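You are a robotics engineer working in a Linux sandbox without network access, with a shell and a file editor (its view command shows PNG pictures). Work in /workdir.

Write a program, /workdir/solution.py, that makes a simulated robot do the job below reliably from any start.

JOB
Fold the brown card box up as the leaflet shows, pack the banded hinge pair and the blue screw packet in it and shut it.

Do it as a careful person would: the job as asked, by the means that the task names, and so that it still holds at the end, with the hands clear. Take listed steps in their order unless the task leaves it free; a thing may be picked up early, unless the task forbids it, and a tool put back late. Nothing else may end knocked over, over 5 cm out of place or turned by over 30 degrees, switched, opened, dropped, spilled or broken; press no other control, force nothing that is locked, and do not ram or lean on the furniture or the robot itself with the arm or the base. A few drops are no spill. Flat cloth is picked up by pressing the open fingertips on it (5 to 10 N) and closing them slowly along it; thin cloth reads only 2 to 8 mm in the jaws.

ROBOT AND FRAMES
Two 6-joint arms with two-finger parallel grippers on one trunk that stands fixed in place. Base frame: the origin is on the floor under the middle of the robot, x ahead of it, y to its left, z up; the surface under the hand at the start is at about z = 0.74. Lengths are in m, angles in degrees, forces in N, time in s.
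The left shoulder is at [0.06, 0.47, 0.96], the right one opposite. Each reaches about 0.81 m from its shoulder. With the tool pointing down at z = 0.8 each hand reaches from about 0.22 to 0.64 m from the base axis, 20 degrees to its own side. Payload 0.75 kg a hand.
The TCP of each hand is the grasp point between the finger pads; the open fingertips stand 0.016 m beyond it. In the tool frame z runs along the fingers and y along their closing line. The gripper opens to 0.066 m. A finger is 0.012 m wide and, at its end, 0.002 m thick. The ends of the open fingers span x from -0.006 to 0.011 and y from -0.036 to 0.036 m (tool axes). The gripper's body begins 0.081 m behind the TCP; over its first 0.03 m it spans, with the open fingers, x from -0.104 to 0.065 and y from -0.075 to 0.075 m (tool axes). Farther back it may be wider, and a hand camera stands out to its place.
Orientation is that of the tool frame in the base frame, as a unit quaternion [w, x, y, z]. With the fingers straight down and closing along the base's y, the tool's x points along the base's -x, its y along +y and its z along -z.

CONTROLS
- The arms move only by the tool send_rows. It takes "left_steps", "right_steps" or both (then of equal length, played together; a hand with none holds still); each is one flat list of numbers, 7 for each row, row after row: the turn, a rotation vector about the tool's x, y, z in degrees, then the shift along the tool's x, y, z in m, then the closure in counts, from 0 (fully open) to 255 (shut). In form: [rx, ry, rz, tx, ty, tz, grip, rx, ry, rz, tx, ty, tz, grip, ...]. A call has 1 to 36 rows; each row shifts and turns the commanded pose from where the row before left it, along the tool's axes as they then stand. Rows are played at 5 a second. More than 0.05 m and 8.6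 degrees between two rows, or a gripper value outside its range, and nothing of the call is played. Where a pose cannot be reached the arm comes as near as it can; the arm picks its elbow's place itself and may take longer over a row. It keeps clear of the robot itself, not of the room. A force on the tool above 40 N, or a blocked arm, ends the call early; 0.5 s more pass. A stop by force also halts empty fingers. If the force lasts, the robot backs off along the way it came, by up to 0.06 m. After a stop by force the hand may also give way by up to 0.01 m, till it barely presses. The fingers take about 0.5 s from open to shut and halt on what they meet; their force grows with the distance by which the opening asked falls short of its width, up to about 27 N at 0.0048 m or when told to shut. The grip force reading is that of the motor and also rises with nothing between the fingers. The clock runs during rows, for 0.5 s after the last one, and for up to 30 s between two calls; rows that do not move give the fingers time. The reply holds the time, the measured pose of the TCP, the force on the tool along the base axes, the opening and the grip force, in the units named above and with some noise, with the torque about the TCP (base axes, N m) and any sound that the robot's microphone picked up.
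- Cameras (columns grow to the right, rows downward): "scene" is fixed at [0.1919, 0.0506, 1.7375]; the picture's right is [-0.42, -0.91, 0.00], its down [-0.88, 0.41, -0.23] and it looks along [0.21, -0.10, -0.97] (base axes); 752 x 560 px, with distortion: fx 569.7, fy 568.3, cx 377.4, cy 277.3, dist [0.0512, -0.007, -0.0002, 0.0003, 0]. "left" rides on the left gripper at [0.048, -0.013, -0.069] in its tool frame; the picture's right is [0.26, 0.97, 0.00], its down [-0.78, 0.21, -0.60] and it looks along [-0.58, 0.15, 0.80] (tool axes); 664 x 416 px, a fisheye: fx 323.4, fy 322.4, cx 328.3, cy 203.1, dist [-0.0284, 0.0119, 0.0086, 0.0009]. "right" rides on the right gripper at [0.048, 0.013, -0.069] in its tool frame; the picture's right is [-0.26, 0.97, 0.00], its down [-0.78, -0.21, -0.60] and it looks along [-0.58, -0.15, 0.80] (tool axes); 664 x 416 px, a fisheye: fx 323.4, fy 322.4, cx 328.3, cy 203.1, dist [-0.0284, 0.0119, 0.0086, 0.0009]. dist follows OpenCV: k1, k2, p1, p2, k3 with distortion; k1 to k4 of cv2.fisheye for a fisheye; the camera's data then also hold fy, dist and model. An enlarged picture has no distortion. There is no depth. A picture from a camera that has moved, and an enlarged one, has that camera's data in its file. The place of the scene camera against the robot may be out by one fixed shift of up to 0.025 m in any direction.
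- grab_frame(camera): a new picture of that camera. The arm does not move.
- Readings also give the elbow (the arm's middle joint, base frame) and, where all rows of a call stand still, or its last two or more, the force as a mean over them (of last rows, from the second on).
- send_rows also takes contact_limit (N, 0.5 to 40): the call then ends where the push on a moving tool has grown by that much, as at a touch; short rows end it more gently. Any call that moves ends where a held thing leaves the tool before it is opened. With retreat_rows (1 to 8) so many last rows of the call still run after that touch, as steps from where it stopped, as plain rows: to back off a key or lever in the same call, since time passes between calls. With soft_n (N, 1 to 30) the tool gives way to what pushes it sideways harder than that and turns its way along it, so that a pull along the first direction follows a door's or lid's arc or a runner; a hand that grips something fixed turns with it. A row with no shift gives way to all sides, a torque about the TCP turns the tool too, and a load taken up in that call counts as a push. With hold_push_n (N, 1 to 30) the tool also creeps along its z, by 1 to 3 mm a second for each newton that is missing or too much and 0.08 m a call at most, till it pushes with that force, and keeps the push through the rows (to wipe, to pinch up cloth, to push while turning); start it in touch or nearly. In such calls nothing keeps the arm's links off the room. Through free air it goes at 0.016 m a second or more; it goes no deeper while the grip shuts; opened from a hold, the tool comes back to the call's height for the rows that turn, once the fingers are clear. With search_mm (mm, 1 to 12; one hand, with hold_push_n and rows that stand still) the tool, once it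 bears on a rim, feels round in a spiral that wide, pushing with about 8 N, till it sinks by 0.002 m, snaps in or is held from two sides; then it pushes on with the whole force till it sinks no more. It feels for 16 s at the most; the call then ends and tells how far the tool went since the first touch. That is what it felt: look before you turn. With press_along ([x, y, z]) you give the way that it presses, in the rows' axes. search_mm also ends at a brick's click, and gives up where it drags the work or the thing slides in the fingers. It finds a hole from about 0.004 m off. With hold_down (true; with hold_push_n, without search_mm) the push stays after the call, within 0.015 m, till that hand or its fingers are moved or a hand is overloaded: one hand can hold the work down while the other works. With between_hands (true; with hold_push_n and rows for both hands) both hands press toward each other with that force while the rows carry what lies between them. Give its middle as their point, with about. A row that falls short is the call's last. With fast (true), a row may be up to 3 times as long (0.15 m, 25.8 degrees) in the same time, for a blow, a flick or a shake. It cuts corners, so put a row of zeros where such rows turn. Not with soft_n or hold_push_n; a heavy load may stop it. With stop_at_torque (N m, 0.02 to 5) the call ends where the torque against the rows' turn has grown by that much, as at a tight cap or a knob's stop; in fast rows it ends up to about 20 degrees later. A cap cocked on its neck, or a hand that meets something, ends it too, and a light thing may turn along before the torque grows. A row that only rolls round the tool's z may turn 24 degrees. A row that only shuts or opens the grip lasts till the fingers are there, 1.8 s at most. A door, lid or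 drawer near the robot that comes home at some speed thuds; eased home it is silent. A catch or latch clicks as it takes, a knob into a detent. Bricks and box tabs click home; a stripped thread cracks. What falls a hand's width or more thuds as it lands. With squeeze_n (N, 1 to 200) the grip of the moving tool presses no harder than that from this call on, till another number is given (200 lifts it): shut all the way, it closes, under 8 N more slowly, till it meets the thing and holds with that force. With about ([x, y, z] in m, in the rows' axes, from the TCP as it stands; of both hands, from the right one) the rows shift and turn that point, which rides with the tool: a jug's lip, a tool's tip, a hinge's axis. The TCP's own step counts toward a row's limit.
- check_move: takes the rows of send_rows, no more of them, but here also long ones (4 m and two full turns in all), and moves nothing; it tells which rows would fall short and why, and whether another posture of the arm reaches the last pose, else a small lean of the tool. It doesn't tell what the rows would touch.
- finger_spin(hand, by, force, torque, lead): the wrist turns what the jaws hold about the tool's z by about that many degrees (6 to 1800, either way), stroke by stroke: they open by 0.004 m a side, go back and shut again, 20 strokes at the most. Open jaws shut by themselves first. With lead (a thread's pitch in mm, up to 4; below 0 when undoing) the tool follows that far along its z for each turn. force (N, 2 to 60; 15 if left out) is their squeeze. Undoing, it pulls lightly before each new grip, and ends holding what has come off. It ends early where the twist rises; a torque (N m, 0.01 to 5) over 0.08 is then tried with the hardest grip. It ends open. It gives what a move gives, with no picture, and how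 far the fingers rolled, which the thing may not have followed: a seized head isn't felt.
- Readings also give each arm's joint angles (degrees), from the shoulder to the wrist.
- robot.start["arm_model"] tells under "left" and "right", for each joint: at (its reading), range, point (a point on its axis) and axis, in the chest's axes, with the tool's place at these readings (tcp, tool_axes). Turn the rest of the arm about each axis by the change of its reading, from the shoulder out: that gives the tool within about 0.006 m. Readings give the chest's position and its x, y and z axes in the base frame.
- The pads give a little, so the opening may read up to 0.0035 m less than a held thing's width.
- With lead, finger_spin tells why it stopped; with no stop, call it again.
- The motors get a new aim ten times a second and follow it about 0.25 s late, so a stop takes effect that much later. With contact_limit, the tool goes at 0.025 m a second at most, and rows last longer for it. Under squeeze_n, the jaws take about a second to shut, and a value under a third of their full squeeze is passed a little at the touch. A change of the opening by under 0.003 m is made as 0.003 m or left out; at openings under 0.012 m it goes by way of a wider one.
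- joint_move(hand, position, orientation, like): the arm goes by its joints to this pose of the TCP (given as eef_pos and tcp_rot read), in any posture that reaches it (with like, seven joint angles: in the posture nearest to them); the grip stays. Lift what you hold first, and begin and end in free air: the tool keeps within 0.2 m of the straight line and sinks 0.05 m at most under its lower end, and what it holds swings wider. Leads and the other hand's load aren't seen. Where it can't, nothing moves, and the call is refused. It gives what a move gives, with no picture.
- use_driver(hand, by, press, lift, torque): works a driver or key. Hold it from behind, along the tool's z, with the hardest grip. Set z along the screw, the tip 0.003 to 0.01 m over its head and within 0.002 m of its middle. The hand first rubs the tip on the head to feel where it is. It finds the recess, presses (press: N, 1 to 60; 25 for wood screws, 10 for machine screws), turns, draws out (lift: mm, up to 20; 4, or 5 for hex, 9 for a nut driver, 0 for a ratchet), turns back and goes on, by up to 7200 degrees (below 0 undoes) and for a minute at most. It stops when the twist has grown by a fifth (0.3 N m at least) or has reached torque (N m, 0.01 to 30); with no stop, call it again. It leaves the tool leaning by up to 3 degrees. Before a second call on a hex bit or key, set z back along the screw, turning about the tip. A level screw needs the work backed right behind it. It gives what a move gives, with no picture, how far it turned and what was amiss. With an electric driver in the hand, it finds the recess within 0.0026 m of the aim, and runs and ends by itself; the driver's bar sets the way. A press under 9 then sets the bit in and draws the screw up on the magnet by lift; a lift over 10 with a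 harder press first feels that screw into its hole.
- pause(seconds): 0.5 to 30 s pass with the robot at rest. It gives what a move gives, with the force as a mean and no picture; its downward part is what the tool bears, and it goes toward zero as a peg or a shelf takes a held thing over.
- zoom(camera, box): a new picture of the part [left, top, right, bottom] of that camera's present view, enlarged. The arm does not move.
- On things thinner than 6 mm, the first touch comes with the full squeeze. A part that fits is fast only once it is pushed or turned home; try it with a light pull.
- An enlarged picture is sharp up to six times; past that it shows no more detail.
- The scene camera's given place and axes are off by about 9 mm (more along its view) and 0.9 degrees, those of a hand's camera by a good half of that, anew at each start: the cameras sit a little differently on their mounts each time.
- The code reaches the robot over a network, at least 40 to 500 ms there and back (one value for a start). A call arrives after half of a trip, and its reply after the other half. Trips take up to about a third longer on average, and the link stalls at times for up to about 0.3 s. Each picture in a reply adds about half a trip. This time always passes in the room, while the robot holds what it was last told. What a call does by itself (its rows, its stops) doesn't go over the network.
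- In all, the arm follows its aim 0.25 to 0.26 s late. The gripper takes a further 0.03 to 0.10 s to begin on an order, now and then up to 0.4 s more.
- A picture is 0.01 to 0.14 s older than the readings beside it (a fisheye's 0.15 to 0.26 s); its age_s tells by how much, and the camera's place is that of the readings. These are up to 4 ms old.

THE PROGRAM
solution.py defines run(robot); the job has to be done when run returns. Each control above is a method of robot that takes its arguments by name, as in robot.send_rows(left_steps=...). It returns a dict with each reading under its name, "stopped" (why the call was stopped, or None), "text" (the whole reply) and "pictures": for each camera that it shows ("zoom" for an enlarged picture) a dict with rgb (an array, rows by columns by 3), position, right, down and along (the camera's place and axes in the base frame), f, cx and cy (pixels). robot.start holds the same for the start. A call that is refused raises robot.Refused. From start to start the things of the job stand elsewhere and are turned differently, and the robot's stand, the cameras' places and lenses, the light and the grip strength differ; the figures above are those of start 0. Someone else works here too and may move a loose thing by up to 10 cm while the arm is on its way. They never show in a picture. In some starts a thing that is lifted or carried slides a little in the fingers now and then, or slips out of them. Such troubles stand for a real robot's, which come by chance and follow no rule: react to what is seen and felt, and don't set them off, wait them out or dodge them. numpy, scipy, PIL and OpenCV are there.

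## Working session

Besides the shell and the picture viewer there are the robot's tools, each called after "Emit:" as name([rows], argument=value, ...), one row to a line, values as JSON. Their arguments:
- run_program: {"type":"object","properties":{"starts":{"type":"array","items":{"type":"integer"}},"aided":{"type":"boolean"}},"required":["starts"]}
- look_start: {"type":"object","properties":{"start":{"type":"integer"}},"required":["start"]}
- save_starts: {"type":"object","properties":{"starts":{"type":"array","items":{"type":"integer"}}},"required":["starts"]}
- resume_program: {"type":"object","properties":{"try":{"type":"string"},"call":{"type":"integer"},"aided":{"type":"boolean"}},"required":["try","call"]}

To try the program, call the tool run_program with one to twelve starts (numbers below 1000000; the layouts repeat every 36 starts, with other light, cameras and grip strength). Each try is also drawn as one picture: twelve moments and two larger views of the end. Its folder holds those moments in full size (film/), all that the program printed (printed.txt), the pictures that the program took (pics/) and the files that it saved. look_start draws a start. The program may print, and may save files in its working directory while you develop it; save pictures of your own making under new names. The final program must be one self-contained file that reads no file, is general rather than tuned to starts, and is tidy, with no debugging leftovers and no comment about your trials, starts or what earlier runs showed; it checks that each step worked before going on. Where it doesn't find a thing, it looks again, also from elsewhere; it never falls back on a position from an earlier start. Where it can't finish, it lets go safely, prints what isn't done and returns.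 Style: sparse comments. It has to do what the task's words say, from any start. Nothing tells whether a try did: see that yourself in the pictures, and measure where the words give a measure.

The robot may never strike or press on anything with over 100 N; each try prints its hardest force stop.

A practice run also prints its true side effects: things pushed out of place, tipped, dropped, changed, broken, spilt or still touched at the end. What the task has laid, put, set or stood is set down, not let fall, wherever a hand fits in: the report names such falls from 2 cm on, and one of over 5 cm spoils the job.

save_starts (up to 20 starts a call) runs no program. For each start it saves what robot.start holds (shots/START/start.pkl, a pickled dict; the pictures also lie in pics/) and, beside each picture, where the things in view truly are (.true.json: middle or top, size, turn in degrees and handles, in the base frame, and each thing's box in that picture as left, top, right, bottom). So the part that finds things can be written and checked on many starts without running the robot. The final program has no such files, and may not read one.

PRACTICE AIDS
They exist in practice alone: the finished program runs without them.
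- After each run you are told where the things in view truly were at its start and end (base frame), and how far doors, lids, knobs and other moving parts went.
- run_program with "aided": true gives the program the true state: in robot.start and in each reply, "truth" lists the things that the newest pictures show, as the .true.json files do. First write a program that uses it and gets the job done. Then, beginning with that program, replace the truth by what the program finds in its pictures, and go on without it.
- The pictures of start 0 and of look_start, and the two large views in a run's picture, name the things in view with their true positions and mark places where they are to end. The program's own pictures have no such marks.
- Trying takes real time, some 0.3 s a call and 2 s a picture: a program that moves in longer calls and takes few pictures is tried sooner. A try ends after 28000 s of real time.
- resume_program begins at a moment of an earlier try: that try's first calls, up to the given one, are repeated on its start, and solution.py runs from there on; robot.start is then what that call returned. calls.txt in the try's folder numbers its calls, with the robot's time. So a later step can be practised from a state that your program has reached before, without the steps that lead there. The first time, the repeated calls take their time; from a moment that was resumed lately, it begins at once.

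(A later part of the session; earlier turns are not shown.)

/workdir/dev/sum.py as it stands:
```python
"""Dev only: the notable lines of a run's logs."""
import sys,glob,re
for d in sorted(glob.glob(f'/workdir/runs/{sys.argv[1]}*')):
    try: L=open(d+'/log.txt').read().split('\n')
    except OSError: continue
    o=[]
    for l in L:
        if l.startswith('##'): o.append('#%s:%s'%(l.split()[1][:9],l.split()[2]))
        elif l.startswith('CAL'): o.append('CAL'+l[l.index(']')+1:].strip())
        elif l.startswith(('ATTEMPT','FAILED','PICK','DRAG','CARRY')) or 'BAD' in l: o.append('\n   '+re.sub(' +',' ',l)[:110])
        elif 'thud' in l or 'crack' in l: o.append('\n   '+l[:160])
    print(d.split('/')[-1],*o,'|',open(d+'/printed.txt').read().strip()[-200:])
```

Emit:
run_program(starts=[3,5,8,11,12,19,24,27], aided=true)

```text
start 3: the program ran to its end; ended at 1174 s after 458 calls; force stops 0; side effects: none; picture: runs/053_start3/film.png
truly, at the start (base frame, m): brown card box middle [0.46, 0.097, 0.741], turned -1.0 degrees; banded hinge pair middle [0.392, -0.164, 0.749], turned -118.0 degrees; brown card box inside top [0.46, 0.099, 0.743], turned -1.0 degrees; blue screw packet middle [0.638, -0.119, 0.751], turned -139.0 degrees; steel rod middle [0.437, -0.318, 0.809], turned -90.0 degrees; brass finial middle [0.374, -0.318, 0.769], turned -90.0 degrees; brown card box inner wall middle [0.458, -0.056, 0.741], turned to -0.0 degrees (shut 90.0, open 0.0); lugged wing middle [0.505, -0.354, 0.805], turned 90.0 degrees; brown card box wall top middle [0.458, -0.028, 0.741], turned to -0.0 degrees (shut 90.0, open 0.0); black coil spring middle [0.437, -0.378, 0.791], turned -90.0 degrees; brown card box left front ear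 middle [0.347, 0.001, 0.741], turned to -0.0 degrees (shut 90.0, open 0.0); parts board middle [0.439, -0.348, 0.765], turned -90.0 degrees; brown card box front wall middle [0.459, 0.001, 0.741], turned to -0.0 degrees (shut 90.0, open 0.0); brass tension collar middle [0.374, -0.378, 0.755], turned -90.0 degrees; brown card box left side middle [0.348, 0.098, 0.741], turned to -0.0 degrees (shut 90.0, open 0.0); brown card box right front ear middle [0.57, -0.001, 0.741], turned to -0.0 degrees (shut 90.0, open 0.0)
truly, at the end (base frame, m): brown card box middle [0.346, 0.137, 0.742], turned -3.0 degrees; banded hinge pair middle [0.392, -0.164, 0.749], turned -118.0 degrees; brown card box inside top [0.347, 0.139, 0.743], turned -3.0 degrees; blue screw packet middle [0.638, -0.119, 0.751], turned -139.0 degrees; brown card box inner wall middle [0.342, 0.056, 0.798], turned to 74.3 degrees (shut 90.0, open 0.0); brown card box wall top middle [0.341, 0.034, 0.785], turned to 28.3 degrees (shut 90.0, open 0.0); brown card box lid flap middle [0.361, 0.412, 0.741], turned to -0.0 degrees (shut 90.0, open 0.0); brown card box front wall middle [0.342, 0.05, 0.761], turned to 52.4 degrees (shut 90.0, open 0.0); brown card box left front ear middle [0.283, 0.071, 0.769], turned to 87.2 degrees (shut 90.0, open 0.0); brown card box right front ear middle [0.401, 0.067, 0.768], turned to 93.5 degrees (shut 90.0, open 0.0); brown card box left lid wing middle [0.256, 0.333, 0.742], turned to 0.2 degrees (shut 90.0, open 0.0); brown card box lid middle [0.357, 0.325, 0.741], turned to 0.0 degrees (shut 90.0, open 0.0); brown card box left side middle [0.258, 0.142, 0.767], turned to 84.8 degrees (shut 90.0, open 0.0); brown card box right side middle [0.434, 0.132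, 0.767], turned to 88.0 degrees (shut 90.0, open 0.0); brown card box right lid wing middle [0.458, 0.322, 0.742], turned to 0.2 degrees (shut 90.0, open 0.0); steel rod middle [0.437, -0.318, 0.809], turned -90.0 degrees
truly, parts that move: brown card box inner wall turns from 90 (shut) to 0 (open) degrees: -0 at the start, -0 to 124.6 on the way, 74.3 at the end; brown card box wall top turns from 90 (shut) to 0 (open) degrees: -0 at the start, -0.4 to 77.6 on the way, 28.3 at the end; brown card box left front ear turns from 90 (shut) to 0 (open) degrees: -0 at the start, -26.9 to 149.5 on the way, 87.2 at the end; brown card box front wall turns from 90 (shut) to 0 (open) degrees: -0 at the start, -0.3 to 91.5 on the way, 52.4 at the end; brown card box left side turns from 90 (shut) to 0 (open) degrees: -0 at the start, -0 to 145.7 on the way, 84.8 at the end; brown card box right front ear turns from 90 (shut) to 0 (open) degrees: -0 at the start, -27.9 to 157.3 on the way, 93.5 at the end; brown card box left lid wing turns from 90 (shut) to 0 (open) degrees: 0 at the start, 0 to 0.2 on the way, 0.2 at the end; brown card box lid flap turns from 90 (shut) to 0 (open) degrees: 0 at the start, 0 to 0 on the way, -0 at the end
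FAILED fold_front the front wall does not lock

start 5: the program ran to its end; ended at 446 s after 226 calls; force stops 1, the hardest at 40 N; side effects: none; picture: runs/053_start5/film.png
truly, at the start (base frame, m): brown card box middle [0.373, 0.156, 0.741], turned 178.0 degrees; banded hinge pair middle [0.381, -0.181, 0.749], turned -20.0 degrees; brown card box inside top [0.373, 0.154, 0.743], turned 178.0 degrees; blue screw packet middle [0.592, -0.145, 0.751], turned 168.0 degrees; brown card box lid flap middle [0.363, -0.119, 0.741], turned to 0.0 degrees (shut 90.0, open 0.0); brown card box lid middle [0.367, -0.033, 0.741], turned to 0.0 degrees (shut 90.0, open 0.0); brown card box left lid wing middle [0.467, -0.039, 0.741], turned to 0.0 degrees (shut 90.0, open 0.0); steel rod middle [0.437, -0.318, 0.809], turned -90.0 degrees; brown card box right lid wing middle [0.266, -0.032, 0.741], turned to 0.0 degrees (shut 90.0, open 0.0); brass finial middle [0.374, -0.318, 0.769], turned -90.0 degrees; brown card box back wall middle [0.37, 0.059, 0.741], turned to -0.0 degrees (shut 90.0, open 0.0); lugged wing middle [0.505, -0.354, 0.805], turned 90.0 degrees; brown card box left back ear middle [0.481, 0.055, 0.741], turned to 0.0 degrees (shut 90.0, open 0.0); black coil spring middle [0.437, -0.378, 0.791], turned -90.0 degrees; parts board middle [0.439, -0.348, 0.765], turned -90.0 degrees; brown card box right back ear middle [0.259, 0.063, 0.741], turned to 0.0 degrees (shut 90.0, open 0.0)
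truly, at the end (base frame, m): brown card box middle [0.284, 0.194, 0.741], turned -108.0 degrees; banded hinge pair middle [0.381, -0.181, 0.749], turned -20.0 degrees; brown card box inside top [0.285, 0.194, 0.743], turned -108.0 degrees; blue screw packet middle [0.592, -0.145, 0.751], turned 168.0 degrees; brown card box right back ear middle [0.34, 0.059, 0.742], turned to 0.1 degrees (shut 90.0, open 0.0); brown card box right side middle [0.249, 0.088, 0.742], turned to 0.1 degrees (shut 90.0, open 0.0); brown card box right lid wing middle [0.434, 0.039, 0.742], turned to 0.4 degrees (shut 90.0, open 0.0); brown card box right front ear middle [0.156, 0.119, 0.741], turned to -0.1 degrees (shut 90.0, open 0.0); brown card box back wall middle [0.376, 0.164, 0.742], turned to 0.0 degrees (shut 90.0, open 0.0); brown card box left front ear middle [0.226, 0.331, 0.742], turned to 0.3 degrees (shut 90.0, open 0.0); brown card box lid middle [0.463, 0.136, 0.742], turned to -0.0 degrees (shut 90.0, open 0.0); brown card box left side middle [0.319, 0.301, 0.741], turned to -0.0 degrees (shut 90.0, open 0.0); steel rod middle [0.437, -0.318, 0.809], turned -90.0 degrees; brass finial middle [0.374, -0.318, 0.769], turned -90.0 degrees; brown card box front wall middle [0.192, 0.225, 0.741], turned to -0.1 degrees (shut 90.0, open 0.0); brown card box lid flap middle [0.545, 0.109, 0.742], turned to 0.4 degrees (shut 90.0, open 0.0)
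truly, parts that move: brown card box lid flap turns from 90 (shut) to 0 (open) degrees: 0 at the start, 0 to 0.5 on the way, 0.4 at the end; brown card box lid turns from 90 (shut) to 0 (open) degrees: 0 at the start, -0.1 to 0.2 on the way, -0 at the end; brown card box left lid wing turns from 90 (shut) to 0 (open) degrees: 0 at the start, 0 to 0.3 on the way, 0.3 at the end; brown card box right lid wing turns from 90 (shut) to 0 (open) degrees: 0 at the start, 0 to 0.4 on the way, 0.4 at the end; brown card box back wall turns from 90 (shut) to 0 (open) degrees: -0 at the start, -0.2 to 0.1 on the way, 0 at the end; brown card box left back ear turns from 90 (shut) to 0 (open) degrees: 0 at the start, 0 to 2.2 on the way, 1.3 at the end; brown card box right back ear turns from 90 (shut) to 0 (open) degrees: 0 at the start, 0 to 0.3 on the way, 0.1 at the end; brown card box inner wall turns from 90 (shut) to 0 (open) degrees: 0 at the start, 0 to 0.3 on the way, 0.2 at the end
FAILED raise_sides the box does not slide to its place

start 8: the program ran to its end; ended at 1245 s after 466 calls; force stops 0; side effects: none; picture: runs/053_start8/film.png
truly, at the start (base frame, m): brown card box middle [0.319, 0.019, 0.741], turned -8.0 degrees; banded hinge pair middle [0.394, -0.216, 0.749], turned -168.0 degrees; brown card box inside top [0.319, 0.021, 0.743], turned -8.0 degrees; blue screw packet middle [0.519, -0.212, 0.751], turned -133.0 degrees; steel rod middle [0.387, -0.368, 0.809], turned -90.0 degrees; lugged wing middle [0.455, -0.404, 0.805], turned 90.0 degrees; black coil spring middle [0.387, -0.428, 0.791], turned -90.0 degrees; brass finial middle [0.324, -0.368, 0.769], turned -90.0 degrees; parts board middle [0.389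, -0.398, 0.765], turned -90.0 degrees; brass tension collar middle [0.324, -0.428, 0.755], turned -90.0 degrees; brown card box back wall middle [0.332, 0.115, 0.741], turned to -0.0 degrees (shut 90.0, open 0.0); brown card box right back ear middle [0.442, 0.099, 0.741], turned to 0.0 degrees (shut 90.0, open 0.0); brown card box right side middle [0.429, 0.004, 0.741], turned to -0.0 degrees (shut 90.0, open 0.0); brown card box lid middle [0.344, 0.206, 0.741], turned to -0.0 degrees (shut 90.0, open 0.0); brown card box left back ear middle [0.221, 0.13, 0.741], turned to 0.0 degrees (shut 90.0, open 0.0); brown card box left side middle [0.208, 0.034, 0.741], turned to -0.0 degrees (shut 90.0, open 0.0)
truly, at the end (base frame, m): brown card box middle [0.341, 0.14, 0.741], turned 3.0 degrees; banded hinge pair middle [0.394, -0.216, 0.749], turned -168.0 degrees; brown card box inside top [0.341, 0.142, 0.743], turned 3.0 degrees; blue screw packet middle [0.519, -0.212, 0.751], turned -133.0 degrees; brown card box wall top middle [0.346, 0.039, 0.785], turned to 41.2 degrees (shut 90.0, open 0.0); brown card box inner wall middle [0.345, 0.063, 0.797], turned to 65.2 degrees (shut 90.0, open 0.0); brown card box lid flap middle [0.326, 0.415, 0.742], turned to 0.2 degrees (shut 90.0, open 0.0); brown card box front wall middle [0.345, 0.054, 0.762], turned to 53.2 degrees (shut 90.0, open 0.0); brown card box left front ear middle [0.286, 0.069, 0.768], turned to 89.8 degrees (shut 90.0, open 0.0); brown card box right front ear middle [0.402, 0.074, 0.767], turned to 87.6 degrees (shut 90.0, open 0.0); brown card box lid middle [0.33, 0.328, 0.741], turned to -0.0 degrees (shut 90.0, open 0.0); brown card box left lid wing middle [0.23, 0.326, 0.742], turned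 to 0.3 degrees (shut 90.0, open 0.0); brown card box right lid wing middle [0.431, 0.337, 0.742], turned to 0.3 degrees (shut 90.0, open 0.0); brown card box left side middle [0.253, 0.136, 0.767], turned to 86.3 degrees (shut 90.0, open 0.0); brown card box right side middle [0.428, 0.145, 0.767], turned to 88.1 degrees (shut 90.0, open 0.0); steel rod middle [0.387, -0.368, 0.809], turned -90.0 degrees
truly, parts that move: brown card box back wall turns from 90 (shut) to 0 (open) degrees: -0 at the start, -0.7 to 0.3 on the way, 0 at the end; brown card box right back ear turns from 90 (shut) to 0 (open) degrees: 0 at the start, -27.9 to 154.8 on the way, 74.2 at the end; brown card box right side turns from 90 (shut) to 0 (open) degrees: -0 at the start, -0 to 146.5 on the way, 88.1 at the end; brown card box lid turns from 90 (shut) to 0 (open) degrees: -0 at the start, -0.5 to 0.1 on the way, -0 at the end; brown card box left back ear turns from 90 (shut) to 0 (open) degrees: 0 at the start, -21.2 to 151.7 on the way, 72.8 at the end; brown card box left side turns from 90 (shut) to 0 (open) degrees: -0 at the start, -0 to 143.7 on the way, 86.3 at the end; brown card box lid flap turns from 90 (shut) to 0 (open) degrees: 0 at the start, 0 to 0.4 on the way, 0.2 at the end; brown card box inner wall turns from 90 (shut) to 0 (open) degrees: -0 at the start, -0.1 to 114 on the way, 65.2 at the end
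FAILED fold_front the front wall does not lock

start 11: the program ran to its end; ended at 1232 s after 455 calls; force stops 1, the hardest at 44 N; side effects: none; picture: runs/053_start11/film.png
truly, at the start (base frame, m): brown card box middle [0.434, 0.248, 0.741], turned -7.0 degrees; banded hinge pair middle [0.369, -0.03, 0.749], turned 105.0 degrees; brown card box inside top [0.435, 0.249, 0.743], turned -7.0 degrees; blue screw packet middle [0.584, -0.062, 0.751], turned 91.0 degrees; brown card box back wall middle [0.447, 0.344, 0.741], turned to -0.0 degrees (shut 90.0, open 0.0); brown card box left back ear middle [0.336, 0.358, 0.741], turned to 0.0 degrees (shut 90.0, open 0.0); brown card box left side middle [0.324, 0.262, 0.741], turned to -0.0 degrees (shut 90.0, open 0.0); steel rod middle [0.487, -0.168, 0.809], turned -90.0 degrees; brass finial middle [0.424, -0.168, 0.769], turned -90.0 degrees; brown card box lid middle [0.459, 0.434, 0.741], turned to -0.0 degrees (shut 90.0, open 0.0); brown card box right back ear middle [0.557, 0.329, 0.741], turned to 0.0 degrees (shut 90.0, open 0.0); brown card box right side middle [0.545, 0.233, 0.741], turned to -0.0 degrees (shut 90.0, open 0.0); brown card box left lid wing middle [0.359, 0.45, 0.741], turned to 0.0 degrees (shut 90.0, open 0.0); brown card box front wall middle [0.422, 0.152, 0.741], turned to -0.0 degrees (shut 90.0, open 0.0); brown card box inner wall middle [0.414, 0.096, 0.741], turned to -0.0 degrees (shut 90.0, open 0.0); brown card box left front ear middle [0.311, 0.166, 0.741], turned to -0.0 degrees (shut 90.0, open 0.0)
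truly, at the end (base frame, m): brown card box middle [0.339, 0.146, 0.741], turned -9.0 degrees; banded hinge pair middle [0.367, -0.09, 0.749], turned -1.0 degrees; brown card box inside top [0.34, 0.148, 0.743], turned -9.0 degrees; blue screw packet middle [0.584, -0.062, 0.751], turned 91.0 degrees; brass finial middle [0.424, -0.168, 0.769], turned -90.0 degrees; brown card box wall top middle [0.323, 0.046, 0.784], turned to 56.8 degrees (shut 90.0, open 0.0); brown card box inner wall middle [0.327, 0.068, 0.8], turned to 40.3 degrees (shut 90.0, open 0.0); steel rod middle [0.487, -0.168, 0.809], turned -90.0 degrees; brown card box lid flap middle [0.384, 0.417, 0.742], turned to 0.0 degrees (shut 90.0, open 0.0); brown card box front wall middle [0.325, 0.06, 0.761], turned to 52.2 degrees (shut 90.0, open 0.0); brass tension collar middle [0.424, -0.228, 0.755], turned -90.0 degrees; brown card box left lid wing middle [0.271, 0.351, 0.742], turned to 0.2 degrees (shut 90.0, open 0.0); brown card box right front ear middle [0.386, 0.071, 0.767], turned to 93.5 degrees (shut 90.0, open 0.0); black coil spring middle [0.487, -0.228, 0.791], turned -90.0 degrees; brown card box left front ear middle [0.271, 0.087, 0.767], turned to 87.6 degrees (shut 90.0, open 0.0); brown card box lid middle [0.37, 0.332, 0.742], turned to -0.0 degrees (shut 90.0, open 0.0)
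truly, parts that move: brown card box back wall turns from 90 (shut) to 0 (open) degrees: -0 at the start, -1.5 to 0.3 on the way, 0 at the end; brown card box left back ear turns from 90 (shut) to 0 (open) degrees: 0 at the start, -36.8 to 148.9 on the way, 71.7 at the end; brown card box left side turns from 90 (shut) to 0 (open) degrees: -0 at the start, -0 to 148.7 on the way, 88.5 at the end; brown card box lid turns from 90 (shut) to 0 (open) degrees: -0 at the start, -1.6 to 0.2 on the way, -0 at the end; brown card box right back ear turns from 90 (shut) to 0 (open) degrees: 0 at the start, -27.9 to 156.9 on the way, 77.9 at the end; brown card box right side turns from 90 (shut) to 0 (open) degrees: -0 at the start, -0 to 146.7 on the way, 88.2 at the end; brown card box left lid wing turns from 90 (shut) to 0 (open) degrees: 0 at the start, 0 to 0.4 on the way, 0.2 at the end; brown card box front wall turns from 90 (shut) to 0 (open) degrees: -0 at the start, -0.2 to 91.1 on the way, 52.2 at the end
FAILED fold_front the front wall does not lock

start 12: the program ran to its end; ended at 1795 s after 706 calls; force stops 0; side effects: none; picture: runs/053_start12/film.png
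truly, at the start (base frame, m): brown card box middle [0.415, 0.127, 0.741], turned -16.0 degrees; banded hinge pair middle [0.39, -0.151, 0.749], turned -18.0 degrees; brown card box inside top [0.416, 0.128, 0.743], turned -16.0 degrees; blue screw packet middle [0.606, 0.037, 0.751], turned -93.0 degrees; brown card box left back ear middle [0.335, 0.25, 0.741], turned to 0.0 degrees (shut 90.0, open 0.0); brown card box left side middle [0.308, 0.158, 0.741], turned to -0.0 degrees (shut 90.0, open 0.0); brown card box left lid wing middle [0.372, 0.339, 0.741], turned to 0.0 degrees (shut 90.0, open 0.0); brown card box back wall middle [0.442, 0.22, 0.741], turned to -0.0 degrees (shut 90.0, open 0.0); brown card box lid middle [0.468, 0.308, 0.741], turned to -0.0 degrees (shut 90.0, open 0.0); brown card box inner wall middle [0.372, -0.02, 0.741], turned to -0.0 degrees (shut 90.0, open 0.0); brown card box left front ear middle [0.281, 0.064, 0.741], turned to -0.0 degrees (shut 90.0, open 0.0); brown card box wall top middle [0.38, 0.007, 0.741], turned to -0.0 degrees (shut 90.0, open 0.0); brown card box lid flap middle [0.492, 0.391, 0.741], turned to 0.0 degrees (shut 90.0, open 0.0); steel rod middle [0.437, -0.268, 0.809], turned -90.0 degrees; brown card box right back ear middle [0.549, 0.188, 0.741], turned to 0.0 degrees (shut 90.0, open 0.0); brown card box front wall middle [0.388, 0.034, 0.741], turned to -0.0 degrees (shut 90.0, open 0.0)
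truly, at the end (base frame, m): brown card box middle [0.343, 0.092, 0.741], turned 0.0 degrees; brown card box inside top [0.343, 0.094, 0.743], turned 0.0 degrees; steel rod middle [0.437, -0.268, 0.809], turned -90.0 degrees; brown card box wall top middle [0.343, 0.024, 0.792], turned to 78.1 degrees (shut 90.0, open 0.0); brass finial middle [0.374, -0.268, 0.769], turned -90.0 degrees; brown card box front wall middle [0.343, 0.02, 0.767], turned to 89.6 degrees (shut 90.0, open 0.0); brown card box inner wall middle [0.343, 0.028, 0.768], turned to 100.9 degrees (shut 90.0, open 0.0); brown card box left front ear middle [0.285, 0.024, 0.767], turned to 89.6 degrees (shut 90.0, open 0.0); brown card box lid flap middle [0.343, 0.032, 0.765], turned to 85.1 degrees (shut 90.0, open 0.0); black coil spring middle [0.437, -0.328, 0.791], turned -90.0 degrees; lugged wing middle [0.505, -0.304, 0.805], turned 90.0 degrees; parts board middle [0.439, -0.298, 0.765], turned -90.0 degrees; brown card box lid middle [0.343, 0.099, 0.789], turned to 94.7 degrees (shut 90.0, open 0.0); brown card box left side middle [0.256, 0.092, 0.767], turned to 89.6 degrees (shut 90.0, open 0.0); brown card box left lid wing middle [0.263, 0.097, 0.77], turned to 96.4 degrees (shut 90.0, open 0.0); brown card box right lid wing middle [0.421, 0.097, 0.77], turned to 99.5 degrees (shut 90.0, open 0.0)
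truly, parts that move: brown card box left back ear turns from 90 (shut) to 0 (open) degrees: 0 at the start, -26.9 to 151.7 on the way, 89.8 at the end; brown card box left side turns from 90 (shut) to 0 (open) degrees: -0 at the start, -0 to 145.8 on the way, 89.6 at the end; brown card box left lid wing turns from 90 (shut) to 0 (open) degrees: 0 at the start, 0 to 161.5 on the way, 96.4 at the end; brown card box back wall turns from 90 (shut) to 0 (open) degrees: -0 at the start, -0.5 to 90.6 on the way, 87.7 at the end; brown card box lid turns from 90 (shut) to 0 (open) degrees: -0 at the start, -0.6 to 94.7 on the way, 94.7 at the end; brown card box inner wall turns from 90 (shut) to 0 (open) degrees: -0 at the start, -0.1 to 123.4 on the way, 100.9 at the end; brown card box left front ear turns from 90 (shut) to 0 (open) degrees: -0 at the start, -27 to 149.5 on the way, 89.6 at the end; brown card box wall top turns from 90 (shut) to 0 (open) degrees: -0 at the start, -0 to 80.1 on the way, 78.1 at the end
DONE shut t1794

start 19: the program ran to its end; ended at 1828 s after 734 calls; force stops 0; side effects: none; picture: runs/053_start19/film.png
truly, at the start (base frame, m): brown card box middle [0.536, 0.226, 0.741], turned -4.0 degrees; banded hinge pair middle [0.43, -0.019, 0.749], turned 8.0 degrees; brown card box inside top [0.537, 0.227, 0.743], turned -4.0 degrees; blue screw packet middle [0.555, -0.139, 0.751], turned 4.0 degrees; steel rod middle [0.437, -0.722, 0.809], turned -90.0 degrees; black coil spring middle [0.437, -0.662, 0.791], turned -90.0 degrees; lugged wing middle [0.505, -0.686, 0.805], turned -90.0 degrees; parts board middle [0.439, -0.692, 0.765], turned -90.0 degrees; twin barrel middle [0.374, -0.47,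 0.78], turned -90.0 degrees; brown card box left side middle [0.425, 0.233, 0.741], turned to -0.0 degrees (shut 90.0, open 0.0); brown card box left back ear middle [0.431, 0.329, 0.741], turned to 0.0 degrees (shut 90.0, open 0.0); brown card box left front ear middle [0.419, 0.136, 0.741], turned to -0.0 degrees (shut 90.0, open 0.0); brown card box left lid wing middle [0.448, 0.423, 0.741], turned to 0.0 degrees (shut 90.0, open 0.0); brown card box back wall middle [0.543, 0.322, 0.741], turned to -0.0 degrees (shut 90.0, open 0.0); brown card box front wall middle [0.53, 0.129, 0.741], turned to -0.0 degrees (shut 90.0, open 0.0); brown card box wall top middle [0.528, 0.101, 0.741], turned to -0.0 degrees (shut 90.0, open 0.0)
truly, at the end (base frame, m): brown card box middle [0.346, 0.094, 0.741], turned 0.0 degrees; brown card box inside top [0.346, 0.096, 0.743], turned 0.0 degrees; steel rod middle [0.437, -0.218, 0.809], turned -90.0 degrees; brass finial middle [0.374, -0.218, 0.769], turned -90.0 degrees; brown card box wall top middle [0.346, 0.026, 0.792], turned to 78.5 degrees (shut 90.0, open 0.0); black coil spring middle [0.437, -0.278, 0.791], turned -90.0 degrees; lugged wing middle [0.505, -0.254, 0.805], turned 90.0 degrees; brass tension collar middle [0.374, -0.278, 0.755], turned -90.0 degrees; brown card box front wall middle [0.346, 0.023, 0.767], turned to 89.6 degrees (shut 90.0, open 0.0); brown card box inner wall middle [0.346, 0.03, 0.768], turned to 100.5 degrees (shut 90.0, open 0.0); parts board middle [0.439, -0.248, 0.765], turned -90.0 degrees; brown card box lid flap middle [0.346, 0.034, 0.766], turned to 85.6 degrees (shut 90.0, open 0.0); brown card box left front ear middle [0.288, 0.026, 0.767], turned to 89.6 degrees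 (shut 90.0, open 0.0); brown card box lid middle [0.346, 0.101, 0.789], turned to 94.2 degrees (shut 90.0, open 0.0); brown card box right lid wing middle [0.425, 0.098, 0.77], turned to 99.0 degrees (shut 90.0, open 0.0); brown card box right side middle [0.433, 0.094, 0.767], turned to 89.6 degrees (shut 90.0, open 0.0)
truly, parts that move: brown card box left side turns from 90 (shut) to 0 (open) degrees: -0 at the start, -0 to 146.7 on the way, 88.7 at the end; brown card box left back ear turns from 90 (shut) to 0 (open) degrees: 0 at the start, -27.9 to 152.1 on the way, 89.5 at the end; brown card box left front ear turns from 90 (shut) to 0 (open) degrees: -0 at the start, -27.9 to 148.9 on the way, 89.6 at the end; brown card box left lid wing turns from 90 (shut) to 0 (open) degrees: 0 at the start, 0 to 163.5 on the way, 97.6 at the end; brown card box back wall turns from 90 (shut) to 0 (open) degrees: -0 at the start, -1 to 90.6 on the way, 87.9 at the end; brown card box front wall turns from 90 (shut) to 0 (open) degrees: -0 at the start, -0.3 to 91.9 on the way, 89.6 at the end; brown card box wall top turns from 90 (shut) to 0 (open) degrees: -0 at the start, -0.1 to 80.6 on the way, 78.5 at the end; brown card box lid turns from 90 (shut) to 0 (open) degrees: -0 at the start, -0.5 to 94.2 on the way, 94.2 at the end
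DONE shut t1827

start 24: the program ran to its end; ended at 1841 s after 736 calls; force stops 0; side effects: none; picture: runs/053_start24/film.png
truly, at the start (base frame, m): brown card box middle [0.448, 0.073, 0.741], turned 36.0 degrees; banded hinge pair middle [0.318, -0.144, 0.749], turned 166.0 degrees; brown card box inside top [0.447, 0.074, 0.743], turned 36.0 degrees; blue screw packet middle [0.586, -0.177, 0.751], turned 170.0 degrees; brown card box left back ear middle [0.301, 0.085, 0.741], turned to 0.0 degrees (shut 90.0, open 0.0); brown card box back wall middle [0.391, 0.151, 0.741], turned to -0.0 degrees (shut 90.0, open 0.0); brown card box left side middle [0.358, 0.007, 0.741], turned to -0.0 degrees (shut 90.0, open 0.0); brown card box left lid wing middle [0.254, 0.168, 0.741], turned to 0.0 degrees (shut 90.0, open 0.0); brown card box lid middle [0.337, 0.225, 0.741], turned to -0.0 degrees (shut 90.0, open 0.0); steel rod middle [0.387, -0.268, 0.809], turned -90.0 degrees; brass finial middle [0.324, -0.268, 0.769], turned -90.0 degrees; brown card box right back ear middle [0.482, 0.216, 0.741], turned to 0.0 degrees (shut 90.0, open 0.0); brown card box left front ear middle [0.415, -0.072, 0.741], turned to -0.0 degrees (shut 90.0, open 0.0); brown card box lid flap middle [0.286, 0.295, 0.741], turned to 0.0 degrees (shut 90.0, open 0.0); brown card box front wall middle [0.505, -0.005, 0.741], turned to -0.0 degrees (shut 90.0, open 0.0); brown card box right lid wing middle [0.417, 0.287, 0.741], turned to 0.0 degrees (shut 90.0, open 0.0)
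truly, at the end (base frame, m): brown card box middle [0.334, 0.093, 0.741], turned 1.0 degrees; brown card box inside top [0.334, 0.095, 0.743], turned 1.0 degrees; steel rod middle [0.387, -0.268, 0.809], turned -90.0 degrees; brass finial middle [0.324, -0.268, 0.769], turned -90.0 degrees; brown card box wall top middle [0.335, 0.025, 0.792], turned to 78.8 degrees (shut 90.0, open 0.0); brown card box front wall middle [0.335, 0.021, 0.767], turned to 89.5 degrees (shut 90.0, open 0.0); brown card box left front ear middle [0.278, 0.024, 0.767], turned to 89.6 degrees (shut 90.0, open 0.0); brown card box inner wall middle [0.335, 0.028, 0.768], turned to 100.2 degrees (shut 90.0, open 0.0); black coil spring middle [0.387, -0.328, 0.791], turned -90.0 degrees; lugged wing middle [0.455, -0.304, 0.805], turned 90.0 degrees; brown card box lid flap middle [0.335, 0.033, 0.767], turned to 85.6 degrees (shut 90.0, open 0.0); parts board middle [0.389, -0.298, 0.765], turned -90.0 degrees; brass tension collar middle [0.324, -0.328, 0.755], turned -90.0 degrees; brown card box lid middle [0.334, 0.1, 0.789], turned to 94.1 degrees (shut 90.0, open 0.0); brown card box left lid wing middle [0.254, 0.096, 0.771], turned to 97.7 degrees (shut 90.0, open 0.0); brown card box left side middle [0.247, 0.092, 0.767], turned to 89.5 degrees (shut 90.0, open 0.0)
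truly, parts that move: brown card box left back ear turns from 90 (shut) to 0 (open) degrees: 0 at the start, -29 to 150.9 on the way, 89.6 at the end; brown card box back wall turns from 90 (shut) to 0 (open) degrees: -0 at the start, -0.5 to 90.5 on the way, 87.6 at the end; brown card box left side turns from 90 (shut) to 0 (open) degrees: -0 at the start, -0 to 147 on the way, 89.5 at the end; brown card box left lid wing turns from 90 (shut) to 0 (open) degrees: 0 at the start, 0 to 163.9 on the way, 97.7 at the end; brown card box lid turns from 90 (shut) to 0 (open) degrees: -0 at the start, -0.5 to 94.1 on the way, 94.1 at the end; brown card box right back ear turns from 90 (shut) to 0 (open) degrees: 0 at the start, -28.9 to 156.6 on the way, 89.6 at the end; brown card box left front ear turns from 90 (shut) to 0 (open) degrees: -0 at the start, -29 to 151.8 on the way, 89.6 at the end; brown card box lid flap turns from 90 (shut) to 0 (open) degrees: 0 at the start, 0 to 117.4 on the way, 85.6 at the end
DONE shut t1841

start 27: the program ran to its end; ended at 1946 s after 780 calls; force stops 0; side effects: none; picture: runs/053_start27/film.png
truly, at the start (base frame, m): brown card box middle [0.423, 0.286, 0.741], turned -9.0 degrees; banded hinge pair middle [0.354, -0.014, 0.749], turned 120.0 degrees; brown card box inside top [0.423, 0.287, 0.743], turned -9.0 degrees; blue screw packet middle [0.511, -0.075, 0.751], turned 29.0 degrees; steel rod middle [0.387, -0.168, 0.809], turned -90.0 degrees; brass finial middle [0.324, -0.168, 0.769], turned -90.0 degrees; black coil spring middle [0.387, -0.228, 0.791], turned -90.0 degrees; brown card box left side middle [0.312, 0.302, 0.741], turned to -0.0 degrees (shut 90.0, open 0.0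); lugged wing middle [0.455, -0.204, 0.805], turned 90.0 degrees; brown card box back wall middle [0.437, 0.381, 0.741], turned to -0.0 degrees (shut 90.0, open 0.0); brown card box front wall middle [0.408, 0.19, 0.741], turned to -0.0 degrees (shut 90.0, open 0.0); brown card box left back ear middle [0.327, 0.398, 0.741], turned to 0.0 degrees (shut 90.0, open 0.0); brass tension collar middle [0.324, -0.228, 0.755], turned -90.0 degrees; brown card box wall top middle [0.404, 0.162, 0.741], turned to -0.0 degrees (shut 90.0, open 0.0); brown card box left front ear middle [0.298, 0.206, 0.741], turned to -0.0 degrees (shut 90.0, open 0.0); brown card box right side middle [0.533, 0.269, 0.741], turned to -0.0 degrees (shut 90.0, open 0.0)
truly, at the end (base frame, m): brown card box middle [0.326, 0.092, 0.741], turned 0.0 degrees; brown card box inside top [0.326, 0.094, 0.743], turned 0.0 degrees; steel rod middle [0.387, -0.168, 0.809], turned -90.0 degrees; brass finial middle [0.324, -0.168, 0.769], turned -90.0 degrees; black coil spring middle [0.387, -0.228, 0.791], turned -90.0 degrees; brass tension collar middle [0.324, -0.228, 0.755], turned -90.0 degrees; lugged wing middle [0.455, -0.204, 0.805], turned 90.0 degrees; brown card box wall top middle [0.326, 0.023, 0.792], turned to 79.6 degrees (shut 90.0, open 0.0); parts board middle [0.389, -0.198, 0.765], turned -90.0 degrees; brown card box front wall middle [0.326, 0.02, 0.767], turned to 89.5 degrees (shut 90.0, open 0.0); brown card box left front ear middle [0.269, 0.024, 0.767], turned to 89.6 degrees (shut 90.0, open 0.0); brown card box inner wall middle [0.326, 0.027, 0.768], turned to 99.5 degrees (shut 90.0, open 0.0); brown card box lid flap middle [0.326, 0.031, 0.766], turned to 86.2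 degrees (shut 90.0, open 0.0); brown card box lid middle [0.326, 0.098, 0.789], turned to 93.7 degrees (shut 90.0, open 0.0); brown card box left lid wing middle [0.247, 0.096, 0.77], turned to 97.9 degrees (shut 90.0, open 0.0); brown card box left side middle [0.239, 0.092, 0.767], turned to 89.5 degrees (shut 90.0, open 0.0)
truly, parts that move: brown card box left side turns from 90 (shut) to 0 (open) degrees: -0 at the start, -0 to 146.7 on the way, 89.5 at the end; brown card box back wall turns from 90 (shut) to 0 (open) degrees: -0 at the start, -0.8 to 90.5 on the way, 88.4 at the end; brown card box front wall turns from 90 (shut) to 0 (open) degrees: -0 at the start, -0.2 to 90.7 on the way, 89.5 at the end; brown card box left back ear turns from 90 (shut) to 0 (open) degrees: 0 at the start, -27.9 to 153.2 on the way, 89.5 at the end; brown card box wall top turns from 90 (shut) to 0 (open) degrees: -0 at the start, -0 to 82 on the way, 79.6 at the end; brown card box left front ear turns from 90 (shut) to 0 (open) degrees: -0 at the start, -27.9 to 149.1 on the way, 89.6 at the end; brown card box right side turns from 90 (shut) to 0 (open) degrees: -0 at the start, -0 to 148.6 on the way, 89.3 at the end; brown card box left lid wing turns from 90 (shut) to 0 (open) degrees: 0 at the start, 0 to 163.5 on the way, 97.9 at the end
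DONE shut t1946
```

```bash
cd /workdir; python dev/sum.py 053
```

```text
053_start11 #get_ready:0 CAL[ 0.7  1.  -0.1] #clear_way:46 
   CARRY to [372 -88 0] clear 20 from 37 
   PICK moved [-1.5 1.5] off [-1.8 -2.9] #raise_sid:72 #fold_ears:223 #fold_fron:284 
   ATTEMPT the front wall is not in the pinch 
   ATTEMPT stopped in row 8 (right hand): the force on the tool passed its limit at 44 N (the readings are from a 
   ATTEMPT the front wall is not in the pinch 
   ATTEMPT the front wall is not in the pinch 
   FAILED fold_front the front wall does not lock | FAILED fold_front the front wall does not lock
053_start12 #get_ready:0 CAL[-0.8 -1.5 -0.4] #clear_way:43 #raise_sid:53 #fold_ears:211 #fold_fron:272 #crease_li:351 #raise_lid:564 #pack:590 
   CARRY to [341.2 28.7 -2.7] clear -28 from 27 
   PICK moved [-1.5 -1.5] off [3.5 0.4] 
   ATTEMPT stopped in row 9 (right hand): the held thing left the tool; the commanded pose is now the measured on 
   CARRY to [341.2 28.8 -2.7] clear -28 from 37 
   PICK moved [ 1.5 -3. ] off [0.9 1.4] 
   DRAG to [572 -8 88] tool z [ 0.5 -0.4 -0.8] clear 40 40 left 
   ATTEMPT stopped in row 8 (left hand): the arm was blocked (hand on the other arm); the commanded pose is now t 
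   DRAG to [484 -88 78] tool z [ 0.4 0.3 -0.9] clear 37 37 right 
   CARRY to [342.8 78.8 -2.1] clear -28 from 37 
   PICK moved [1.5 1.5] off [0.7 3.6] #shut:684 | DONE shut t1794
053_start19 #get_ready:0 CAL[-5.9 -1.6 -0.1] #clear_way:49 
   CARRY to [420 -88 0] clear 34 from 40 
   PICK moved [0. 0.] off [0.3 2.1] #raise_sid:75 #fold_ears:268 #fold_fron:329 #crease_li:410 #raise_lid:625 #pack:651 
   CARRY to [335.8 28.4 -3.7] clear -28 from 24 
   PICK moved [12. 0.] off [-11.9 -0.4] 
   DRAG to [ 500 -104 4] tool z [ 0.1 0. -1. ] clear 19 26 right 
   CARRY to [341. 78. -5.1] clear -28 from 17 
   PICK moved [1.5 0. ] off [-2.1 1.3] #shut:712 | DONE shut t1827
053_start24 #get_ready:0 CAL[ 1.2 -0.6 -0.2] #clear_way:46 #raise_sid:56 #fold_ears:271 #fold_fron:335 #crease_li:413 #raise_lid:627 #pack:653 
   CARRY to [338.7 34.4 2.8] clear -28 from 34 
   PICK moved [ 4.5 -3. ] off [-3.9 -4. ] 
   DRAG to [ 556 -184 172] tool z [ 0.1 0.1 -1. ] clear 40 39 right 
   CARRY to [335.5 84.9 3.3] clear -28 from 40 
   PICK moved [ 0. -1.5] off [-1.2 -2.2] #shut:714 | DONE shut t1841
053_start27 #get_ready:0 CAL[5.1 0.1 0.1] #clear_way:45 
   CARRY to [284 -88 0] clear 13 from 37 
   PICK moved [-1.5 4.5] off [-4. 4.7] 
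   DRAG to [460 -72 30] tool z [ 0.1 0. -1. ] clear 24 13 right 
   CARRY to [ 556 -184 45] clear 20 from 13 
   PICK moved [3. 0.] off [ 3.8 -0. ] #raise_sid:98 #fold_ears:289 #fold_fron:349 #crease_li:508 #raise_lid:684 #pack:710 
   CARRY to [334.1 35.1 3.2] clear -28 from 19 
   PICK moved [ 6. -3.] off [-2.9 -0.5] 
   CARRY to [330.5 89.5 3.5] clear -28 from 17 
   PICK moved [3. 0.] off [4.4 0.6] #shut:758 | DONE shut t1946
053_start3 #get_ready:0 CAL[-2.5  2.7  1.1] #clear_way:45 #raise_sid:55 #fold_ears:212 #fold_fron:273 
   ATTEMPT the front wall is not in the pinch 
   ATTEMPT the front wall is not in the pinch 
   FAILED fold_front the front wall does not lock | FAILED fold_front the front wall does not lock
053_start5 #get_ready:0 CAL[   5.9   -3.5 -360.2] #clear_way:46 #raise_sid:56 
   ATTEMPT a hand fell short 
   ATTEMPT a hand fell short 
   ATTEMPT a hand fell short 
   ATTEMPT a hand fell short 
   ATTEMPT a hand fell short 
   ATTEMPT a hand fell short 
   ATTEMPT a hand fell short 
   ATTEMPT a hand fell short 
   ATTEMPT a hand fell short 
   ATTEMPT a hand fell short 
   FAILED raise_sides the box does not slide to its place | FAILED raise_sides the box does not slide to its place
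053_start8 #get_ready:0 CAL[-4.1 -0.1  0. ] #clear_way:46 #raise_sid:56 #fold_ears:224 #fold_fron:288 
   ATTEMPT the front wall is not in the pinch 
   ATTEMPT the front wall is not in the pinch 
   ATTEMPT the front wall is not in the pinch 
   FAILED fold_front the front wall does not lock | FAILED fold_front the front wall does not lock
```

```bash
cd /workdir; f(){ sed -n '/## fold_front/,/## crease_lid/p' runs/053_start$1/log.txt | grep -E "roll_front|lock_front|LOOK|ATT" | sed 's/ (right hand): SLIP//g; s/!row //g; s/_front//' | cut -c1-125 | sed -n "$2"; echo; }; f 3 '4,42p'; f 8 '4,24p'; f 11 '4,22p'
```

```text
LOOK 324 t866 [-0.6 -0.8 -0.5]  agree 0.72
328 roll/sw |r e[3,-1,-1] F[-2,-3,2] w30/0 @348,137,-4.4
329 roll/mo |r e[-2,0,-1] F[-1,-3,2] w30/0 @348,137,-4.4
330 roll/mo |r e[1,0,1] F[-2,-5,1] w30/0 fw85 @348,137,-4.4
331 roll/mo |r e[-1,-3,-4] F[-3,-4,1] w30/0 fw89 @348,137,-4.4
332 roll/mo |r e[0,-1,0] F[1,-2,4] w46/1 iw34 wt11 nfe94 ffe96 @348,137,-4.4
333 roll/mo |r e[0,1,3] F[2,3,5] w55/2 iw55 wt16 nfe99 fw92 ffe102 @348,137,-4.4
334 roll/mo |r e[-1,-2,0] F[0,-1,5] w48/2 iw100 nfe91 ffe94 @348,137,-4.4
335 roll/mo |r e[-1,2,6] F[0,-2,6] w31/4 iw110 ffe90 @348,137,-4.4
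336 roll/mo |r e[-1,3,9] F[-4,-9,10] w24/21 iw116 wt21 ns84 @348,137,-4.4
337 roll/mo |r e[0,4,11] F[-4,-10,10] w18/20 iw118 wt33 fs86 @348,137,-4.4
338 roll/mo |r e[-1,3,10] F[-3,-7,10] w16/7 iw124 ns87 @348,137,-4.4
339 lock/mo |l e[3,0,-1] F[3,-2,-3] w0/0 @348,138,-4.4
340 lock/mo |l e[3,-1,-1] F[-4,2,2] w0/0 @348,138,-4.4
341 lock/mo |l e[2,-1,3] F[3,-1,3] w0/0 @348,138,-4.4
342 lock/mo |l e[2,0,6] F[4,-1,31] w0/0 wt40 @348,138,-4.6
343 lock/mo |r e[-2,1,0] F[-2,-5,1] w15/8 iw91 wt77 fw89 fs88 @347,138,-4.3
344 lock/mo |l e[2,2,3] F[8,-5,32] w0/0 @347,138,-4.0
345 lock/mo |r e[-2,2,0] F[-2,-4,4] w15/8 @347,138,-4.0
346 lock/mo |l e[1,2,3] F[7,-6,34] w0/0 @347,138,-4.0
347 lock/mo |r e[-2,2,0] F[-1,0,4] w15/8 @347,138,-4.0
348 lock/mo |l e[1,3,3] F[7,-7,35] w0/0 @347,138,-4.0
349 lock/mo |r e[-3,2,0] F[-2,1,4] w15/8 @346,138,-4.0
350 lock/mo |l e[-1,2,-2] F[3,-2,-3] w0/0 iw108 wt72 @348,141,-4.5
351 lock/mo |l e[0,1,-2] F[4,-2,-3] w0/0 @348,141,-4.6
LOOK 357 t948 [-0.1 -0.4 -0.2] fw52-1  agree 0.93
361 roll/sw |r e[-1,-1,-4] F[-3,-4,2] w30/0 @347,146,-4.0
362 roll/mo |r e[-2,1,0] F[-2,-4,2] w30/0 @347,146,-4.0
363 roll/mo |r e[0,-1,0] F[-3,-4,1] w56/0 @347,146,-4.0
364 roll/mo |r e[-5,-12,-48] F[8,13,-9] w45/24 iw103 wt20 fw45 ns90 @342,134,-3.1
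365 roll/mo |r e[-7,-14,-28] F[-3,-10,-6] w50/15 iw91 wt25 fw50 ns87 @342,135,-4.0
366 roll/mo |r e[-4,-8,-16] F[0,-2,1] w54/0 iw75 wt36 fw45 @343,143,-4.5
367 roll/mo |r e[-2,-6,-8] F[-1,-4,3] w48/2 iw81 wt40 nfe90 @343,143,-4.5
368 roll/mo |r e[1,-4,-8] F[1,0,0] w42/27 iw116 wt4 nfe109 fw57 ns90 ffe122 @343,143,-4.9
369 roll/mo |r e[5,-4,-5] F[2,-3,0] w43/28 iw114 wt6 fw61 ffe142 fs92 @342,142,-5.3
370 roll/mo |r e[7,-4,-6] F[2,-7,-1] w44/28 iw106 wt13 nfe105 fw64 ffe145 @342,142,-5.6
371 roll/mo |r e[6,-6,-8] F[2,-6,0] w45/11 iw102 wt18 @342,142,-6.0
372 lock/mo |l e[-1,0,-1] F[3,-2,-3] w0/0 nfe102 ffe143 @334,145,-5.1
373 lock/mo |l e[0,1,0] F[-3,2,3] w0/0 @334,146,-5.1

LOOK 341 t953 [ 1.3 -0.8 -0. ]  agree 0.55
345 roll/sw |r e[1,-1,-1] F[-1,-2,1] w30/0 @350,141,0.6
346 roll/mo |r e[-2,0,0] F[-3,-2,2] w30/0 @350,141,0.6
347 roll/mo |r e[1,-1,1] F[-2,-6,2] w30/0 fw83 @350,141,0.6
348 roll/mo |r e[0,-3,-4] F[-2,-5,1] w30/0 fw88 @349,141,0.6
349 roll/mo |r e[0,-2,-2] F[-1,-2,6] w47/1 iw28 wt15 ffe100 fw92 nfe100 @349,141,0.6
350 roll/mo |r e[0,-1,2] F[-1,-2,7] w54/2 iw35 wt29 ffe109 nfe108 @349,141,0.6
351 roll/mo |r e[0,2,10] F[-4,-7,15] w47/3 iw45 wt39 ffe106 nfe105 @349,141,0.6
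352 roll/mo |r e[0,6,19] F[-5,-8,16] w33/6 iw55 wt35 @349,141,0.6
353 roll/mo |r e[1,7,24] F[-7,-14,21] w27/26 iw82 wt18 ffe101 nfe100 @349,141,0.6
354 roll/mo |r e[0,9,29] F[-8,-16,22] w24/32 ns82 iw92 wt12 nfe98 @349,142,0.6
355 roll/mo |r e[1,9,27] F[-5,-5,20] w24/11 iw87 wt20 @349,142,0.6
356 lock/mo |l e[1,1,1] F[2,-2,-3] w0/0 fs84 iw90 ffe98 @350,142,0.7
357 lock/mo |l e[3,0,1] F[-2,2,1] w0/0 ns86 iw112 wt38 ffe90 fw89 nfe90 @350,143,0.7
358 lock/mo |l e[1,0,2] F[-2,1,2] w0/0 fs86 iw114 @350,143,0.7
359 lock/mo |l e[1,4,3] F[8,-4,29] w0/0 ns88 iw101 wt71 @350,143,0.7
360 lock/mo |r e[0,2,2] F[0,-2,2] w12/8 @349,143,0.9
361 lock/mo |l e[1,4,3] F[7,-4,32] w0/0 @349,143,0.9
362 lock/mo |r e[-1,2,1] F[-1,0,3] w13/8 @348,142,1.4
363 lock/mo |l e[0,4,3] F[9,-6,35] w0/0 @348,142,1.4
364 lock/mo |r e[-1,2,0] F[0,3,3] w13/7 @348,142,1.6

LOOK 337 t975 [0.4 1.4 0.4]  agree 0.67
341 roll/sw |r e[1,2,3] F[-2,-3,2] w30/0 @343,137,-3.6
342 roll/mo |r e[1,1,2] F[-2,-5,6] w30/1 fw13 iw60 wt14 @343,137,-3.6
343 roll/mo |r e[1,-1,0] F[-3,-4,2] w30/0 fw60 iw57 wt11 @343,137,-3.6
344 roll/mo |r e[0,-4,-4] F[0,-3,3] w30/1 fw67 @343,137,-3.6
345 roll/mo |r e[0,3,15] F[-3,-5,18] w43/0 fw79 iw55 @343,137,-3.6
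346 roll/mo |r e[1,10,30] F[-3,-2,24] w50/0 fw82 iw78 wt26 @343,137,-3.6
347 roll/mo |r e[1,12,34] F[-3,-3,27] w43/0 ns87 fs87 iw52 wt66 ffe89 @343,137,-3.6
348 roll/mo |r e[1,11,26] F[-1,-1,23] w29/0 fw86 iw59 wt71 @343,137,-3.6
349 roll/mo |r e[1,11,23] F[0,-2,17] w18/0 iw55 wt82 @343,137,-3.6
350 roll/mo |r e[1,11,21] F[-1,0,15] w10/0 ns89 fs90 fw88 wt93 @343,136,-3.6
351 roll/mo |r e[1,7,20] F[-1,-6,15] w0/7 fw90 iw48 wt97 @343,137,-4.0
ATTEMPT the front wall is not in the pinch
LOOK 361 t1028 [-0.2  1.   0.4] fw52+4 wt57-22 iw40+30 nbe74+16  agree 0.82
LOOK 371 t1048 [ 0.3  0.9 -0.1] wt56-21 iw40+30 nbe74+16  agree 0.79
375 roll/sw |r e[-3,0,1] F[-2,-3,1] w30/0 @352,144,-4.2
376 roll/mo |r e[2,2,1] F[-4,-6,6] w30/0 @352,144,-4.2
377 roll/mo |r e[0,0,0] F[-2,-4,6] w56/0 fw91 nfe108 ffe108 @353,146,-4.2 8 (right hand): the force on the tool passed its li
ATTEMPT stopped in row 8 (right hand): the force on the tool passed its limit at 44 N (the readings are from after the stop);
```

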